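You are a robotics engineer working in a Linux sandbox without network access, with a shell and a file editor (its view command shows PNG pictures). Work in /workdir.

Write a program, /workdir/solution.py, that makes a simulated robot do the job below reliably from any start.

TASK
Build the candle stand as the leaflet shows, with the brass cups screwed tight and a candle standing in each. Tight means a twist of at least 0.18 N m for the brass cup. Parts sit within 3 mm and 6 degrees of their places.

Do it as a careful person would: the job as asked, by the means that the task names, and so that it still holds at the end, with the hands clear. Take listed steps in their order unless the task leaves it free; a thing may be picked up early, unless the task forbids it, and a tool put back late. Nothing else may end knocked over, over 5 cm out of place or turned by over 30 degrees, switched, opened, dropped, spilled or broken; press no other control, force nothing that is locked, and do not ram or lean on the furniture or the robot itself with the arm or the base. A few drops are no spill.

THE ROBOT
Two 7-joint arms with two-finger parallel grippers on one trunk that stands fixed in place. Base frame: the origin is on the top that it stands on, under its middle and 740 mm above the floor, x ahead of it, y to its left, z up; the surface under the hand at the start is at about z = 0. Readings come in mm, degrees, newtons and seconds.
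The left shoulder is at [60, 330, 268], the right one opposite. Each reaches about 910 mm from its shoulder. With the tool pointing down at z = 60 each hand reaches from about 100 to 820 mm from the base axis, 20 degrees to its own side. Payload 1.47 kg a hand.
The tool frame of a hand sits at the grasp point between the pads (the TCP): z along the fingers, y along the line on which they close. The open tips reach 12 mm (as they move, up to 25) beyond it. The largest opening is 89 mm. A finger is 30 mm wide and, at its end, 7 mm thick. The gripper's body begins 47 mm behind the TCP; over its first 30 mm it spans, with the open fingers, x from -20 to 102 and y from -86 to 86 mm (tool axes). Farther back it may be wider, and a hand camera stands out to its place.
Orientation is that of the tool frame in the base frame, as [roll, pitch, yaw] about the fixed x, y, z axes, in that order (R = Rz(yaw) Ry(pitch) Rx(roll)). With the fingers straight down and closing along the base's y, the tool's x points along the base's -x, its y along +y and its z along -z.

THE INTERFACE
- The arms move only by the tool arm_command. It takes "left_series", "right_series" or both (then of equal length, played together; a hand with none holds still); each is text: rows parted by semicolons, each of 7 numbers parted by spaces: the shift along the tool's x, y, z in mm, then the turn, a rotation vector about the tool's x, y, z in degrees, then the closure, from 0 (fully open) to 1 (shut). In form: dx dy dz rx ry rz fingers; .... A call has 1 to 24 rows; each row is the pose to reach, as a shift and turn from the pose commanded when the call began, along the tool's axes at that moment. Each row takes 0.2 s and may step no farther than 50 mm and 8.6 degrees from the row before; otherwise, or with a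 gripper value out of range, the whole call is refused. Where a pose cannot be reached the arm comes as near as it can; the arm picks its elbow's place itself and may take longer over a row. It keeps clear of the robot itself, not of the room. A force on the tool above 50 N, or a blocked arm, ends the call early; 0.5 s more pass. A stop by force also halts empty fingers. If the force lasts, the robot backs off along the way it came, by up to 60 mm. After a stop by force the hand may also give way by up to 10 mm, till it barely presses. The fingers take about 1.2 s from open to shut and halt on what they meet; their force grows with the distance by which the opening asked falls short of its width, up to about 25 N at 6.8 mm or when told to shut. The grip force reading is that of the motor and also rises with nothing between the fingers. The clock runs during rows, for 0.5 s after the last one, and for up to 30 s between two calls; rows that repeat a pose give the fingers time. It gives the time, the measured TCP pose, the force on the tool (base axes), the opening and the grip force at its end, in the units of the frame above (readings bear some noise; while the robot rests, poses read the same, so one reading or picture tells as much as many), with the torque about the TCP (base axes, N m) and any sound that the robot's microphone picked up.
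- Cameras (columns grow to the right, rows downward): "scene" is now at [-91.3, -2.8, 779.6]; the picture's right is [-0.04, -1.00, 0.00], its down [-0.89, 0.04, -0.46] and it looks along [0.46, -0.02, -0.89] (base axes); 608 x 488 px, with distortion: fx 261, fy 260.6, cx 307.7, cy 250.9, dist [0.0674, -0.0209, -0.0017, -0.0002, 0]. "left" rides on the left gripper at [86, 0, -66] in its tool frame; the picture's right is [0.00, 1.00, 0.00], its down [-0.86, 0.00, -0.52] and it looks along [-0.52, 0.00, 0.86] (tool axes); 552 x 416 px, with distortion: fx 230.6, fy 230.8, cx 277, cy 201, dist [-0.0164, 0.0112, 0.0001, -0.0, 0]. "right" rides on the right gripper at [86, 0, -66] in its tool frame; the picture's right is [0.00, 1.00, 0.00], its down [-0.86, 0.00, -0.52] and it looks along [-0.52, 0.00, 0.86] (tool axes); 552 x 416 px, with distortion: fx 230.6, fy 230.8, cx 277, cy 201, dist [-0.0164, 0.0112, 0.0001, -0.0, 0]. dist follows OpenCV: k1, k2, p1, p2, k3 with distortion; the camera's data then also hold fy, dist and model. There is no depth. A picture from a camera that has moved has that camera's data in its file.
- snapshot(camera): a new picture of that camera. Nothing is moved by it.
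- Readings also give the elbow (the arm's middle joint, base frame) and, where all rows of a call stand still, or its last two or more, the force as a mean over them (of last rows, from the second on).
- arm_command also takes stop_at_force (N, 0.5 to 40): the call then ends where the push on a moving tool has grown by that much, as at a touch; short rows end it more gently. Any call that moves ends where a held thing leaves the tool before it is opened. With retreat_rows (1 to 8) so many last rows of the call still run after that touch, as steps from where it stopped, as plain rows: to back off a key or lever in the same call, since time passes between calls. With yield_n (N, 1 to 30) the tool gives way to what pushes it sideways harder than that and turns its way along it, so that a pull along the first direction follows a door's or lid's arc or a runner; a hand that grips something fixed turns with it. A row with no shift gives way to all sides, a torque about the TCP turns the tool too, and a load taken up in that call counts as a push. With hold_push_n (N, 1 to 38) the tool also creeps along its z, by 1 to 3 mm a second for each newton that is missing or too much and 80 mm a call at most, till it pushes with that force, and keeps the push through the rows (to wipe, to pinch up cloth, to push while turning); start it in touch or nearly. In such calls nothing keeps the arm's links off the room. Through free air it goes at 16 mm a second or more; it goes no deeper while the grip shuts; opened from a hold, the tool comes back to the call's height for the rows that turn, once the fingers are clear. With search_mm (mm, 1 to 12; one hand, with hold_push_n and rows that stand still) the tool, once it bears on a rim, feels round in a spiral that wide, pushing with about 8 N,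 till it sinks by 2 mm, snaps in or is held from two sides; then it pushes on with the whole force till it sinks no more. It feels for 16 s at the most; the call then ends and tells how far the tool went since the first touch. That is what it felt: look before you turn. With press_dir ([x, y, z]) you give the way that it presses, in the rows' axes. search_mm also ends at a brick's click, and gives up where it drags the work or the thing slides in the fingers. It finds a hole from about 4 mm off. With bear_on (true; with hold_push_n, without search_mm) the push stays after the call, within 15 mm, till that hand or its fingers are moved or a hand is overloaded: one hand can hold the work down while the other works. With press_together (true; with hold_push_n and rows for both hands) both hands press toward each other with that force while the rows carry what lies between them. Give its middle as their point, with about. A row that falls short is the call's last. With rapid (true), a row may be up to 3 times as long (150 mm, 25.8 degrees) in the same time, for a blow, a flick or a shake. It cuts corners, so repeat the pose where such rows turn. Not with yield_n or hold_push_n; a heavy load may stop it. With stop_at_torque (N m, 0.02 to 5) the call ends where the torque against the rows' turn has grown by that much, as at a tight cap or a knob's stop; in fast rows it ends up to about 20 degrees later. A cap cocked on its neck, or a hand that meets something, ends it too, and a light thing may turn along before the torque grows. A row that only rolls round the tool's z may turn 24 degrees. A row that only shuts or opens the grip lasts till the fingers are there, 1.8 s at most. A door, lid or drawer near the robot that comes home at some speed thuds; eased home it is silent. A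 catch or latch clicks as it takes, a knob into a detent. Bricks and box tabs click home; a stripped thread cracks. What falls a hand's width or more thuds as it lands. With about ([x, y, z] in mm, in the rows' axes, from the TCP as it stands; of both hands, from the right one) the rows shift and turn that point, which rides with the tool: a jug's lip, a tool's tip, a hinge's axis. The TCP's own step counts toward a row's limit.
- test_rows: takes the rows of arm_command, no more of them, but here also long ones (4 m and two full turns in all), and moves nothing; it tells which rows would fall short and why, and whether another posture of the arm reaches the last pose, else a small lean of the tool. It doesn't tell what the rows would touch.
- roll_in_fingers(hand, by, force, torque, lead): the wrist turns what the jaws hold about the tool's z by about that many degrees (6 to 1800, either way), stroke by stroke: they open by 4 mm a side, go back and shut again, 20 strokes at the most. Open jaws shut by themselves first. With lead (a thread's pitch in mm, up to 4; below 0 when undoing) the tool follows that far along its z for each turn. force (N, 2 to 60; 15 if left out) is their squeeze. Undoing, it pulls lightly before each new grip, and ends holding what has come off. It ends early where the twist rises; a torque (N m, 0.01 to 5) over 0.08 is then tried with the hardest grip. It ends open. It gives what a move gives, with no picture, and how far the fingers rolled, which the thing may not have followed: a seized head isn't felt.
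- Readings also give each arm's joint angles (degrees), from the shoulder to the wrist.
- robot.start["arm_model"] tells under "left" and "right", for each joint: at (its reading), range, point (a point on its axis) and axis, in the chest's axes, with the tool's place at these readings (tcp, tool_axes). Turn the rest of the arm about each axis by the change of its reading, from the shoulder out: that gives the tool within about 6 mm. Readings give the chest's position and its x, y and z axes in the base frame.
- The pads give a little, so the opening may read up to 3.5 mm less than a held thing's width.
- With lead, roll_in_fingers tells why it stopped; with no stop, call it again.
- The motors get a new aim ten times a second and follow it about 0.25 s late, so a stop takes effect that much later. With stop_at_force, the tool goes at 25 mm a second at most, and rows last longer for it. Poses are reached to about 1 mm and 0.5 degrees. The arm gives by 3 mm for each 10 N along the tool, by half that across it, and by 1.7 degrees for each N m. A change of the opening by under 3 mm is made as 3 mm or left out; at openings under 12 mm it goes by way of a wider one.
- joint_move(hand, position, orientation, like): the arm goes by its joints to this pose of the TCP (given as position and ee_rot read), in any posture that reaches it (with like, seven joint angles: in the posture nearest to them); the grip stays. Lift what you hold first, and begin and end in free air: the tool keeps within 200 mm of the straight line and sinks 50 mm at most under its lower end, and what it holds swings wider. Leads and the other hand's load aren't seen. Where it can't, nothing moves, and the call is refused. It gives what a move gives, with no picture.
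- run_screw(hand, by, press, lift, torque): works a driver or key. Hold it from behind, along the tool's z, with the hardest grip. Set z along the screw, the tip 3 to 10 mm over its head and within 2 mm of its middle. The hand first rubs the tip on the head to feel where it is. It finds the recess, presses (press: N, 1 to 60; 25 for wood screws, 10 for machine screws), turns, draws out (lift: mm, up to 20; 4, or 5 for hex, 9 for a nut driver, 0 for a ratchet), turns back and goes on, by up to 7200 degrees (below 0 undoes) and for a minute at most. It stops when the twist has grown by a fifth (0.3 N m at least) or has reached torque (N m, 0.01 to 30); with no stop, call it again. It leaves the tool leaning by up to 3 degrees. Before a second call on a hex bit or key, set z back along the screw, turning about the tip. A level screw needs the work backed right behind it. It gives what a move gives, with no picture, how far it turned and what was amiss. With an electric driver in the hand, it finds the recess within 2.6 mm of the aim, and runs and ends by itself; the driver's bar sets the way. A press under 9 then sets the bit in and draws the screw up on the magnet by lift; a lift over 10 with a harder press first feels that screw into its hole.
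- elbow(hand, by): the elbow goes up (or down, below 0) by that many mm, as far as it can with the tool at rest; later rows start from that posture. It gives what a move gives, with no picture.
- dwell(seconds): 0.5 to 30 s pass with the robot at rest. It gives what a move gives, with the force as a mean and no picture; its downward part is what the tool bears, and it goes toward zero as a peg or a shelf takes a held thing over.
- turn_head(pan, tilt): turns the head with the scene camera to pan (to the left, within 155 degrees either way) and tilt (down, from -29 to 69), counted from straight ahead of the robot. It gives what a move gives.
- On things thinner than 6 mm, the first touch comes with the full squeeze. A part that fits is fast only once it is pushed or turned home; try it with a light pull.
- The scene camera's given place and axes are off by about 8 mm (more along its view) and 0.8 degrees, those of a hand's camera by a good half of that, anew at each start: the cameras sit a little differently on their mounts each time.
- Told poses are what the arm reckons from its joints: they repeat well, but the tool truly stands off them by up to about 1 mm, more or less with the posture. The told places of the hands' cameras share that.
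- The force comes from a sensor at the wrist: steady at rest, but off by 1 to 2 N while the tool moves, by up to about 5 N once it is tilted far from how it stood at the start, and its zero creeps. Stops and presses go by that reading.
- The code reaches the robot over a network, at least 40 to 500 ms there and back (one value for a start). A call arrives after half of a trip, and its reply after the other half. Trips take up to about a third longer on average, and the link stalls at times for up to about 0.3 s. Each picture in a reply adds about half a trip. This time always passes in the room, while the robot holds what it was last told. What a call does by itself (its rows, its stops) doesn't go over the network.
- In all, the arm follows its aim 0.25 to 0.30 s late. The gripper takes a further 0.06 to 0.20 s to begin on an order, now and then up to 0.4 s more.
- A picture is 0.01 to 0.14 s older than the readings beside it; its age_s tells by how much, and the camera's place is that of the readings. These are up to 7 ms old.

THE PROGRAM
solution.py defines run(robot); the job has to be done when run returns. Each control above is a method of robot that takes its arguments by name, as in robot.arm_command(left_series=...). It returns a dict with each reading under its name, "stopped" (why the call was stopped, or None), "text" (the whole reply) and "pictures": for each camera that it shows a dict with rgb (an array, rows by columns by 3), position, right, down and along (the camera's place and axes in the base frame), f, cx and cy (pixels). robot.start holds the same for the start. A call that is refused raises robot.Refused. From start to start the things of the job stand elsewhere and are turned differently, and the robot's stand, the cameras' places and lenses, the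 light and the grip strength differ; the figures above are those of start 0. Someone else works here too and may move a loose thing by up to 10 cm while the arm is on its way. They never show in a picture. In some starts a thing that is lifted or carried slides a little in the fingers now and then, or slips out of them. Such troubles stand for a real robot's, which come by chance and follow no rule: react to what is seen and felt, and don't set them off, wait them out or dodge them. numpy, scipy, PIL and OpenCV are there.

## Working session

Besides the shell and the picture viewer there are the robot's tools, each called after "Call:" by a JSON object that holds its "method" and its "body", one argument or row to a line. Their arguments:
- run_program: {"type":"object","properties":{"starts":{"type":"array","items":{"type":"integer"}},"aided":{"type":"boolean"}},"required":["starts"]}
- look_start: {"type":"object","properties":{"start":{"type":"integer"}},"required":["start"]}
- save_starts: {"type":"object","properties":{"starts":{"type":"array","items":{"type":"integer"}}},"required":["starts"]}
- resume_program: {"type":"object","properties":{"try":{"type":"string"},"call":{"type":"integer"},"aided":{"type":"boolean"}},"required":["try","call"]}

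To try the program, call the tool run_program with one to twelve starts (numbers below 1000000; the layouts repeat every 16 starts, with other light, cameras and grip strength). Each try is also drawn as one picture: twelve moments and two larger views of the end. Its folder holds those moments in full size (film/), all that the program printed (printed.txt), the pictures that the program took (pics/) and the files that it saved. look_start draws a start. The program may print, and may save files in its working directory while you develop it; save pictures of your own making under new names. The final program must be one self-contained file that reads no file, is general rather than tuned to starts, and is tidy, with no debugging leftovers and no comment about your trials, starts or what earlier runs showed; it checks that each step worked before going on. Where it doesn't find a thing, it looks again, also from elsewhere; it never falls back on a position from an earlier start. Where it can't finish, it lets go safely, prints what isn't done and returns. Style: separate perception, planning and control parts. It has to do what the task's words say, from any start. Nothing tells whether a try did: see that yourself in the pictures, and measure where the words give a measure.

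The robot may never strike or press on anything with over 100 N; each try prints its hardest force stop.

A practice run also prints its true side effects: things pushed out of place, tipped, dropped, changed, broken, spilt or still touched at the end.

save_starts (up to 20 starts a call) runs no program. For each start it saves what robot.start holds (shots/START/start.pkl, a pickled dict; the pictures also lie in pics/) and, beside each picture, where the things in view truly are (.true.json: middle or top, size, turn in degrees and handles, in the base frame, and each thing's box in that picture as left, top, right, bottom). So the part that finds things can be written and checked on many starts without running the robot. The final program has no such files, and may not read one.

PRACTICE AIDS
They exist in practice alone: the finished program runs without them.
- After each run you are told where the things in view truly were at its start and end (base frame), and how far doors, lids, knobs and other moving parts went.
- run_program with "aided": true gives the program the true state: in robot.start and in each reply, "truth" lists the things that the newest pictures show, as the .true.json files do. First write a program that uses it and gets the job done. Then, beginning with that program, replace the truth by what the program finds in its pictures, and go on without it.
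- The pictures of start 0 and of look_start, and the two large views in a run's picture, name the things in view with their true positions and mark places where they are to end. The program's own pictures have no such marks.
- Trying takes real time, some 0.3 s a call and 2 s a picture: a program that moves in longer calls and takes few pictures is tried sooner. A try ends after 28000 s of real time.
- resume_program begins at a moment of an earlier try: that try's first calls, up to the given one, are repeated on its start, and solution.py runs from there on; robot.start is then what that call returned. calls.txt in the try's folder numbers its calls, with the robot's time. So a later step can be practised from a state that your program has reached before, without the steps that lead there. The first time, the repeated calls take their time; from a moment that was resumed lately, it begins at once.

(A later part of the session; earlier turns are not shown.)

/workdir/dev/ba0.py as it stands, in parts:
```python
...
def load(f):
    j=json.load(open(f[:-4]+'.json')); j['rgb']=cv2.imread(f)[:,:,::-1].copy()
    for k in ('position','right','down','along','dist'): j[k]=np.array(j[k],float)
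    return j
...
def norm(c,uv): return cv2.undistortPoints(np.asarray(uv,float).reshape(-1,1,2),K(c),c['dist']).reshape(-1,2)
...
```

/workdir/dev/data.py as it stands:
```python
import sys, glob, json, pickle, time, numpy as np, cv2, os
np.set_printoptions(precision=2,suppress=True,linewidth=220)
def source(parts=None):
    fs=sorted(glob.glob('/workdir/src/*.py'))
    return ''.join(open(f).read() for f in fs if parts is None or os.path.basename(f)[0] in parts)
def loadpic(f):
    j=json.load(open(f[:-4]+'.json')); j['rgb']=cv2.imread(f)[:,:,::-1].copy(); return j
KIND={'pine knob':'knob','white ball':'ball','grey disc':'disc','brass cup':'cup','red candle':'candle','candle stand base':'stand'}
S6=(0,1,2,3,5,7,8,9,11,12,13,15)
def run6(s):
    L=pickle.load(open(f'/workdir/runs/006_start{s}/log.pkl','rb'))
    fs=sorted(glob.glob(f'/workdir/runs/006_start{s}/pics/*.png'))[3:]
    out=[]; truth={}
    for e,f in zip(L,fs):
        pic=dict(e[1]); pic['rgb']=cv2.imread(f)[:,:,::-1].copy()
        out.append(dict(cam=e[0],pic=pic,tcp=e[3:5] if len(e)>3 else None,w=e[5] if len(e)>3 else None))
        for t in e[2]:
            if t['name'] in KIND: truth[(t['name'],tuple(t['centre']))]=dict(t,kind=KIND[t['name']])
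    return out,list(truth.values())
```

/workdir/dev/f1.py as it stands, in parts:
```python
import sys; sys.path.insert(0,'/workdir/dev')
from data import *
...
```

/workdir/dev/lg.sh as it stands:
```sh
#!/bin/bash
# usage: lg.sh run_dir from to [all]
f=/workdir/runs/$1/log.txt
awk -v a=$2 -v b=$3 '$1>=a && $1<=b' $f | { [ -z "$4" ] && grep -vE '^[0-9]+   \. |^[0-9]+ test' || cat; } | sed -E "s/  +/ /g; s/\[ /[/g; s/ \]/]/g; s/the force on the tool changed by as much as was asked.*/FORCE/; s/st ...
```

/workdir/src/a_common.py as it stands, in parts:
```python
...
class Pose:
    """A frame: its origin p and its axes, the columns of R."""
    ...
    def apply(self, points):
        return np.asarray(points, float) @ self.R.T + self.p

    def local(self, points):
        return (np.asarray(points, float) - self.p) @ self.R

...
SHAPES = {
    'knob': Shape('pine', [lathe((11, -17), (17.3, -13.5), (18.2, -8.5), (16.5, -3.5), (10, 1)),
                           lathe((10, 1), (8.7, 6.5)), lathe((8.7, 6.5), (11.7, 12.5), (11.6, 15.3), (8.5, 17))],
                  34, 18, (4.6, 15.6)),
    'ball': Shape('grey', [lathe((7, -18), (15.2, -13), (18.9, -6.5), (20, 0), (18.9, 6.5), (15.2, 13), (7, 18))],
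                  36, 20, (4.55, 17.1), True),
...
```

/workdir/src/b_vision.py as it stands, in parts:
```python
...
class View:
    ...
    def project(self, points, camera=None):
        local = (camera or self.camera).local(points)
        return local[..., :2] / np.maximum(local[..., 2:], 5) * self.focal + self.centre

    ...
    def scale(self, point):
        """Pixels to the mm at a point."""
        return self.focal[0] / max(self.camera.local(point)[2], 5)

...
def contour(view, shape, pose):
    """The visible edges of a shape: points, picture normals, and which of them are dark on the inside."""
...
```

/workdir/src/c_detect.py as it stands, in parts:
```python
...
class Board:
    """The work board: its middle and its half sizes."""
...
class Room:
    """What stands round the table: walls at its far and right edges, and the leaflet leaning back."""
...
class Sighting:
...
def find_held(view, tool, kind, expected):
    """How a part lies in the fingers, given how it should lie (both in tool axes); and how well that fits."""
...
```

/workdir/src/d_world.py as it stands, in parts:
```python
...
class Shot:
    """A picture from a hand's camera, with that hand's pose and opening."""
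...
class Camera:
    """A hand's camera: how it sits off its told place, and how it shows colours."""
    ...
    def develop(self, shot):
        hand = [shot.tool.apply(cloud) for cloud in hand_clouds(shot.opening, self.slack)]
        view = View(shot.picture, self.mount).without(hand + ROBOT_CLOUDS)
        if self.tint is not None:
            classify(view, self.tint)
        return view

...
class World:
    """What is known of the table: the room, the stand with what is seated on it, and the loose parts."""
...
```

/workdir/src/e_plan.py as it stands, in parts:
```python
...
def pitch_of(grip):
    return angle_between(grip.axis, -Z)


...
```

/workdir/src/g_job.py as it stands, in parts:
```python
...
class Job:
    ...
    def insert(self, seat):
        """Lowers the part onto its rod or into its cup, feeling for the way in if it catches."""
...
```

```bash
cd /workdir; W=200 dev/lg.sh 007_start4 150 200 | head -40; python3 - <<'EOF'
import pickle, numpy as np
np.set_printoptions(precision=1,suppress=True,linewidth=200)
for r in ('007_start0','007_start4','007_start1'):
    D=pickle.load(open(f'/workdir/runs/{r}/shots.pkl','rb'))
    print(r,len(D['shots']),sum(1 for s in D['shots'] if s['load']))
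EOF
```

```text
150 FETCH knob [388.3 97.9 26.] tilt 0 left cost 1.1 lean 0 pitch 0 [0. 0. 9.6] True
155 pic 25 l base[301, -124, 83] y-90 T0 knob[389, 100, 26] y108 T0
155 refit knob [388.4 100.5 26.] [0.1 2.6 -0.] tilt 0/0 q 0.99
157 pic 26 l base[301, -124, 83] y-90 T0 knob[389, 100, 26] y108 T0
157 refit knob [388.8 100. 26.] [0.4 -0.5 -0.] tilt 0/0 q 0.90
168 pic 27 l base[301, -124, 83] y-90 T0 knob[302, -24, 220] y78 T0
168 held knob [-0.4 -0.4 9.3] [-0.7 -0.4 -0.] pitch 0.0/0.4 q 0.73 at [301.6 -23.3 220.3]
168 track [-0.2 0.7 0.] [-0.1 -0.1 0.] sup 0.87 0.83 rod [301.8 -23.2 37.]
170 pic 28 l base[301, -124, 83] y-90 T0 knob[302, -24, 158] y78 T0
170 held knob [-5. -0.3 15.3] [-4.6 0.2 6.] pitch 0.4/8.3 q 0.62 at [299.7 -19.2 152.4]
170 track [0.1 0.1 0.] [-0.2 -0.1 0.] sup 0.74 0.74 rod [301.8 -23.2 37.]
174 insert not in 6.4 of 70.0 off [0.1 -0.3]
176 felt yielding in 7.4
178 insert yielding in 19.0 of 70.0 off [-3.7 -2.8]
181 pic 29 l base[301, -123, 83] y-90 T0
181 track [0.2 0.4 0.] [-0.2 -0.1 0.] sup 0.58 0.31 rod [301.4 -22.9 37.]
181 SEAT knob on the outer rod q 0.00 h -0.4
183 FETCH knob [195. -91.6 20.5] tilt 26 left cost 4.0 lean 26 pitch 0 [4. 0. 9.6] True
187 pic 30 l base[301, -123, 83] y-90 T0 knob[196, -92, 20] y-117 T27
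187 refit knob [195.7 -91.7 20.5] [0.7 -0.1 -0.] tilt 26/27 q 0.79
190 pic 31 l base[301, -123, 83] y-90 T0 knob[196, -92, 20] y-117 T27
190 refit knob [196. -91.7 20.5] [0.3 -0. -0.] tilt 27/30 q 0.63
007_start0 96 40
007_start4 152 26
007_start1 47 12
```

```bash
cd /workdir; cat dev/f1.py | head -20; cat > dev/r.py <<'EOF'
# replay helpers
import sys; sys.path.insert(0,'/workdir/dev')
from data import *
def log(*a):
    if VERB: print(*a)
VERB=True
exec(source('abcde'))
def load_run(r):
    D=pickle.load(open(f'/workdir/runs/{r}/shots.pkl','rb')); D['run']=r
    D['cam']={}
    for s,(m,t) in D['cams'].items():
        c=Camera(); c.mount,c.tint,c.slack=m,t,1.5; D['cam'][s]=c
    D['by']={s['n']:s for s in D['shots']}
    return D
def shot_of(D,s):
    pic=dict(s['pic']); pic['rgb']=cv2.imread(f"/workdir/runs/{D['run']}/pics/{s['n']:03d}_{s['side']}.png")[:,:,::-1].copy()
    return Shot(pic,Pose(*s['tool']),s['w'])
def view_of(D,s):
    if isinstance(s,int): s=D['by'][s]
    return D['cam'][s['side']].develop(shot_of(D,s))
def world_of(D,s):
    if isinstance(s,int): s=D['by'][s]
    w=World(); w.board=Board(Pose(*D['board'][:2]),D['board'][2]); w.room=Room(*D['room']); w.rack=D['rack'] and Pose(*D['rack'])
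    w.stand=s['stand'] and Pose(*s['stand']); w.seated=[w.seats[k] for k in s['seated']]
    w.loose=[Sighting(k,Pose(p,R),0.9) for k,p,R in s['loose']]
    return w
def zoom(v,items,at,half=None,S=400,txt='',gain=1.4):
    c=v.project(at); half=half or 34*v.scale(at); s=S/2/half
    M=np.array([[-s,0,S/2+s*c[0]],[0,-s,S/2+s*c[1]]])
    src=np.clip(v.rgb[:,:,::-1]*gain,0,255).astype(np.uint8); src[v.blind>0,0]=np.minimum(src[v.blind>0,0],200)+50
    im=cv2.warpAffine(src,M,(S,S),flags=cv2.INTER_CUBIC)
    for k,(sh,pose) in enumerate(items):
        P,N,B=contour(v,sh,pose)
        for p in v.project(P): cv2.circle(im,tuple((M@np.r_[p,1]).round().astype(int)),1,[(255,0,255),(0,255,0),(0,255,255)][k%3],-1)
    cv2.putText(im,txt,(3,12),0,0.42,(0,255,255))
    return im
def grid(ims,cols,out='/workdir/dev/v.png'):
    ims=list(ims)
    while len(ims)%cols: ims.append(np.zeros_like(ims[0]))
    cv2.imwrite(out,np.vstack([np.hstack(ims[k:k+cols]) for k in range(0,len(ims),cols)]))
def held_truth(s):
    tool=Pose(*s['tool']); c=[t for t in s['truth'] if KIND.get(t[0])==s['load'][0] and np.linalg.norm(tool.p-t[1])<70]
    return c and (tool.local(c[0][1]),c[0][3])
EOF
cat > dev/h1.py <<'EOF'
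from r import *
ims=[]
for r,ns in (('007_start4',None),('007_start0',None)):
    D=load_run(r)
    for s in D['shots']:
        if s['load'] and s['load'][0]=='knob':
            v=view_of(D,s); tool=Pose(*s['tool']); k,p,R=s['load']
            g,q=find_held(v,tool,k,Pose(p,R))
            print(r,s['n'],'exp',p,'got',g.p,'pitch %.1f q %.2f'%(pitch_of(g),q),'truth',held_truth(s))
            ims.append(zoom(v,[(SHAPES[k],tool@Pose(p,R)),(SHAPES[k],tool@g)],tool.apply(p),txt=f"{r[-2:]} {s['n']} q{q:.2f}",gain=1.1))
grid(ims[:12],4)
EOF
python3 dev/h1.py
```

```text
import sys; sys.path.insert(0,'/workdir/dev')
from data import *
exec(source('abc'))
def mkview(e,mount=np.zeros(6),slack=3):
    v=View(e['pic'],mount); v.cam=e['cam']
    if e['tcp']:
        v.tool=Pose(e['tcp'][0],Rotation.from_euler('xyz',e['tcp'][1],degrees=True).as_matrix()); v.w=e['w']
        v=v.without([v.tool.apply(c) for c in hand_clouds(e['w'],slack)]+ROBOT_CLOUDS)
    return v
def draw(v,items,s=2,gain=1.4,blind=True):
    im=np.clip(v.rgb[:,:,::-1]*gain,0,255).astype(np.uint8)
    if blind: im[v.blind>0,0]+=40
    im=cv2.resize(im,None,fx=s,fy=s,interpolation=cv2.INTER_CUBIC)
    for shape,pose,*rest in items:
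        P,N,B=contour(v,shape,pose)
        for p in v.project(P): cv2.circle(im,tuple(((p+0.5)*s-0.5).round().astype(int)),0,(255,0,255),-1)
        if rest: cv2.putText(im,rest[0],tuple((v.project(pose.p)*s+(12*s,0)).astype(int)),0,0.45,(0,255,255))
    return im
def calib(views,sight,z):
    n=len(z)
007_start4 17 exp [-0.22  0.    9.74] got [-2.5   0.06  9.71] pitch 1.9 q 0.00 truth (array([ 0.18, -0.43, 10.3 ]), 1)[ WARN:0@0.598] global loadsave.cpp:275 findDecoder imread_('/workdir/runs/007_start4/pics/018_left.png'): can't open/read file: check file path/integrity
Traceback (most recent call last):
  File "/workdir/dev/h1.py", line 7, in <module>
    v=view_of(D,s); tool=Pose(*s['tool']); k,p,R=s['load']
  File "/workdir/dev/r.py", line 20, in view_of
    return D['cam'][s['side']].develop(shot_of(D,s))
                                       ~~~~~~~^^^^^
  File "/workdir/dev/r.py", line 16, in shot_of
    pic=dict(s['pic']); pic['rgb']=cv2.imread(f"/workdir/runs/{D['run']}/pics/{s['n']:03d}_{s['side']}.png")[:,:,::-1].copy()
                                   ~~~~~~~~~~~~~~~~~~~~~~~~~~~~~~~~~~~~~~~~~~~~~~~~~~~~~~~~~~~~~~~~~~~~~~~~~^^^^^^^^^^
TypeError: 'NoneType' object is not subscriptable
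```

View /workdir/dev/v.png

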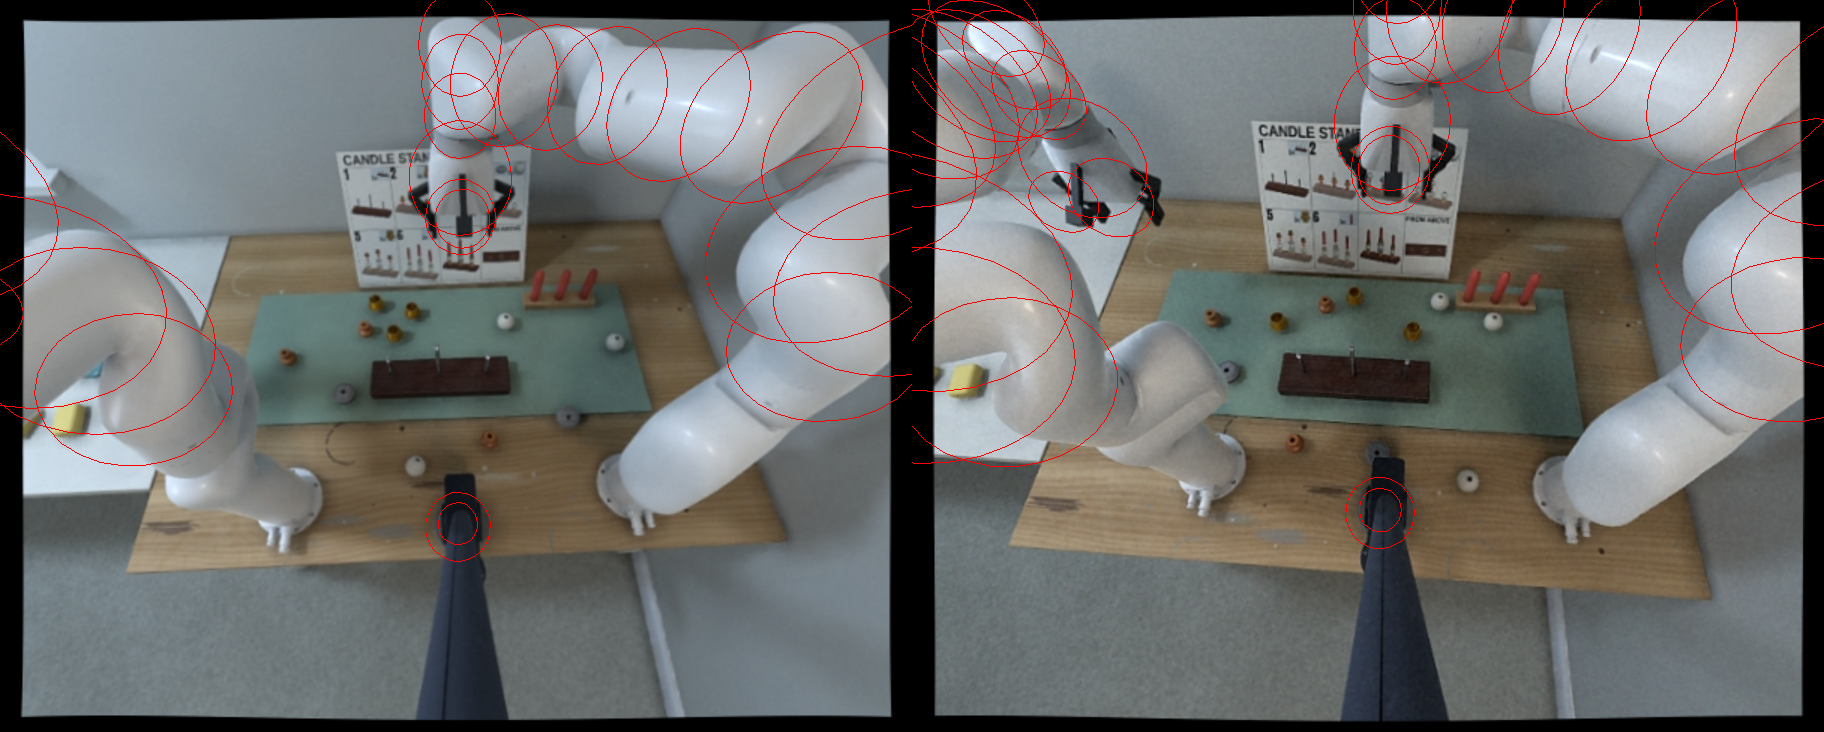

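```bash
cd /workdir; ls runs/007_start4/pics | head -40 | tr '\n' ' '; ls runs/007_start4/pics | wc -l; cat runs/007_start4/pics/017_left.json | cut -c1-500; python3 - <<'EOF'
import pickle
D=pickle.load(open('/workdir/runs/007_start4/shots.pkl','rb'))
for s in D['shots'][:18]: print(s['n'],s['side'],s['pic']['position'])
EOF
for f in runs/007_start4/pics/0[01]*.json; do case $f in *true*) ;; *) python3 -c "import json,sys; j=json.load(open('$f')); print('$f'[-16:], j['position'])";; esac; done
```

```text
000_left.json 000_left.png 000_right.json 000_right.png 000_scene.json 000_scene.png 004_left.json 004_left.png 006_left.json 006_left.png 009_left.json 009_left.png 011_left.json 011_left.png 014_left.json 014_left.png 017_left.json 017_left.png 020_right.json 020_right.png 023_right.json 023_right.png 026_right.json 026_right.png 028_right.json 028_right.png 031_right.json 031_right.png 034_right.json 034_right.png 040_left.json 040_left.png 042_left.json 042_left.png 051_left.json 051_left.png 053_left.json 053_left.png 065_left.json 065_left.png 310
{"position": [399.9, 144.2, 324.6], "right": [-1.0, 0.0014, -0.0026], "down": [-0.0001, 0.8565, 0.5162], "along": [0.0029, 0.5162, -0.8565], "f": 230.6, "cx": 277.0, "cy": 201.0, "fy": 230.8, "dist": [-0.0164, 0.0112, 0.0001, -0.0, 0], "model": "radial", "age_s": 0.034}
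3 left [556.8  70.  385.1]
4 left [396.   86.2 371.6]
5 left [555.5 329.7 385. ]
6 left [429.3 311.1 365. ]
7 left [344.8 296.2 324.6]
8 left [399.9 144.2 324.6]
9 right [555.7 -69.8 386.7]
10 right [396.3 -86.6 492.8]
11 right [ 555.7 -329.4  387.1]
12 right [ 429.  -310.9  367.1]
13 right [ 344.4 -296.5  327.1]
14 right [ 399.3 -143.4  327.1]
15 left [557.9 100.4 294.3]
16 left [557.5 100.3 155.2]
17 left [ 344.7 -298.3  294.5]
18 left [ 345.5 -299.8  233.1]
19 left [ 347.5 -301.8  290.3]
20 left [559.3  28.1 295.3]
cs/000_left.json [369.7, 78.2, 340.2]
s/000_right.json [324.0, -300.5, 432.2]
s/000_scene.json [-90.2, -19.3, 783.0]
cs/004_left.json [556.8, 70.0, 385.1]
cs/006_left.json [396.0, 86.2, 371.6]
cs/009_left.json [555.5, 329.7, 385.0]
cs/011_left.json [429.3, 311.1, 365.0]
cs/014_left.json [344.8, 296.2, 324.6]
cs/017_left.json [399.9, 144.2, 324.6]
```

```bash
cd /workdir; python3 - <<'EOF'
import re
s=open('dev/r.py').read()
s=s.replace("    D['by']=","    fs=sorted(glob.glob(f'/workdir/runs/{r}/pics/*.png'),key=lambda f:int(f.split('/')[-1].split('_')[0]))\n    fs=[f for f in fs if not f.split('/')[-1].startswith('000')]\n    for s,f in zip(D['shots'],fs): s['file']=f\n    D['by']=")
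s=s.replace('''cv2.imread(f"/workdir/runs/{D['run']}/pics/{s['n']:03d}_{s['side']}.png")''',"cv2.imread(s['file'])")
open('dev/r.py','w').write(s)
EOF
python3 dev/h1.py
```

```text
007_start4 17 exp [-0.22  0.    9.74] got [-0.5  -0.19 10.54] pitch 0.2 q 0.62 truth (array([ 0.18, -0.43, 10.3 ]), 1)
007_start4 18 exp [-0.5  -0.19 10.54] got [-1.11  0.04 10.5 ] pitch 0.6 q 0.60 truth (array([-0.72,  0.32,  9.3 ]), 1)
007_start4 19 exp [-1.11  0.04 10.5 ] got [3.22 0.95 6.64] pitch 25.9 q 0.89 truth (array([3.25, 0.79, 6.49]), 26)
007_start4 22 exp [-0.05  0.    9.65] got [-0.23  0.15  9.68] pitch 0.4 q 0.63 truth (array([-0.26, -0.19,  9.7 ]), 0)
007_start4 23 exp [-0.23  0.15  9.68] got [-0.68 -0.19  9.7 ] pitch 0.5 q 0.61 truth (array([-0.77, -0.28,  9.5 ]), 0)
007_start4 27 exp [ 0.27 -0.    9.32] got [-0.41 -0.41  9.28] pitch 0.4 q 0.73 truth (array([ 0.38, -0.44,  9.6 ]), 0)
007_start4 28 exp [-0.41 -0.41  9.28] got [-5.03 -0.25 15.31] pitch 8.3 q 0.62 truth (array([0.31, 0.09, 9.7 ]), 0)
007_start4 32 exp [ 4.02 -0.    9.25] got [ 3.29 -0.52  9.24] pitch 2.0 q 0.55 truth (array([ 3.39, -0.01,  8.89]), 3)
007_start4 33 exp [ 3.29 -0.52  9.24] got [ 3.46 -0.74  9.24] pitch 2.2 q 0.61 truth (array([ 3.77, -0.74,  8.8 ]), 2)
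007_start0 17 exp [-0.04  0.    9.54] got [-0.02 -0.22  9.58] pitch 0.4 q 0.72 truth (array([ 0.31, -1.21,  9.  ]), 0)
007_start0 18 exp [-0.02 -0.22  9.58] got [0.36 0.32 9.61] pitch 0.9 q 0.76 truth (array([0.58, 0.39, 9.1 ]), 0)
007_start0 22 exp [0.28 0.   9.69] got [1.55 0.51 9.69] pitch 0.4 q 0.85 truth (array([ 0.66,  0.31, 10.3 ]), 0)
007_start0 23 exp [1.55 0.51 9.69] got [0.03 0.85 9.68] pitch 0.7 q 0.85 truth (array([ 0.19, -0.  ,  9.8 ]), 0)
007_start0 27 exp [0.12 0.   9.39] got [0.52 0.11 9.47] pitch 1.1 q 0.87 truth (array([0.06, 0.45, 9.1 ]), 1)
007_start0 28 exp [0.52 0.11 9.47] got [0.   0.57 9.52] pitch 1.1 q 0.82 truth (array([ 0.13, -0.22,  9.61]), 1)
```

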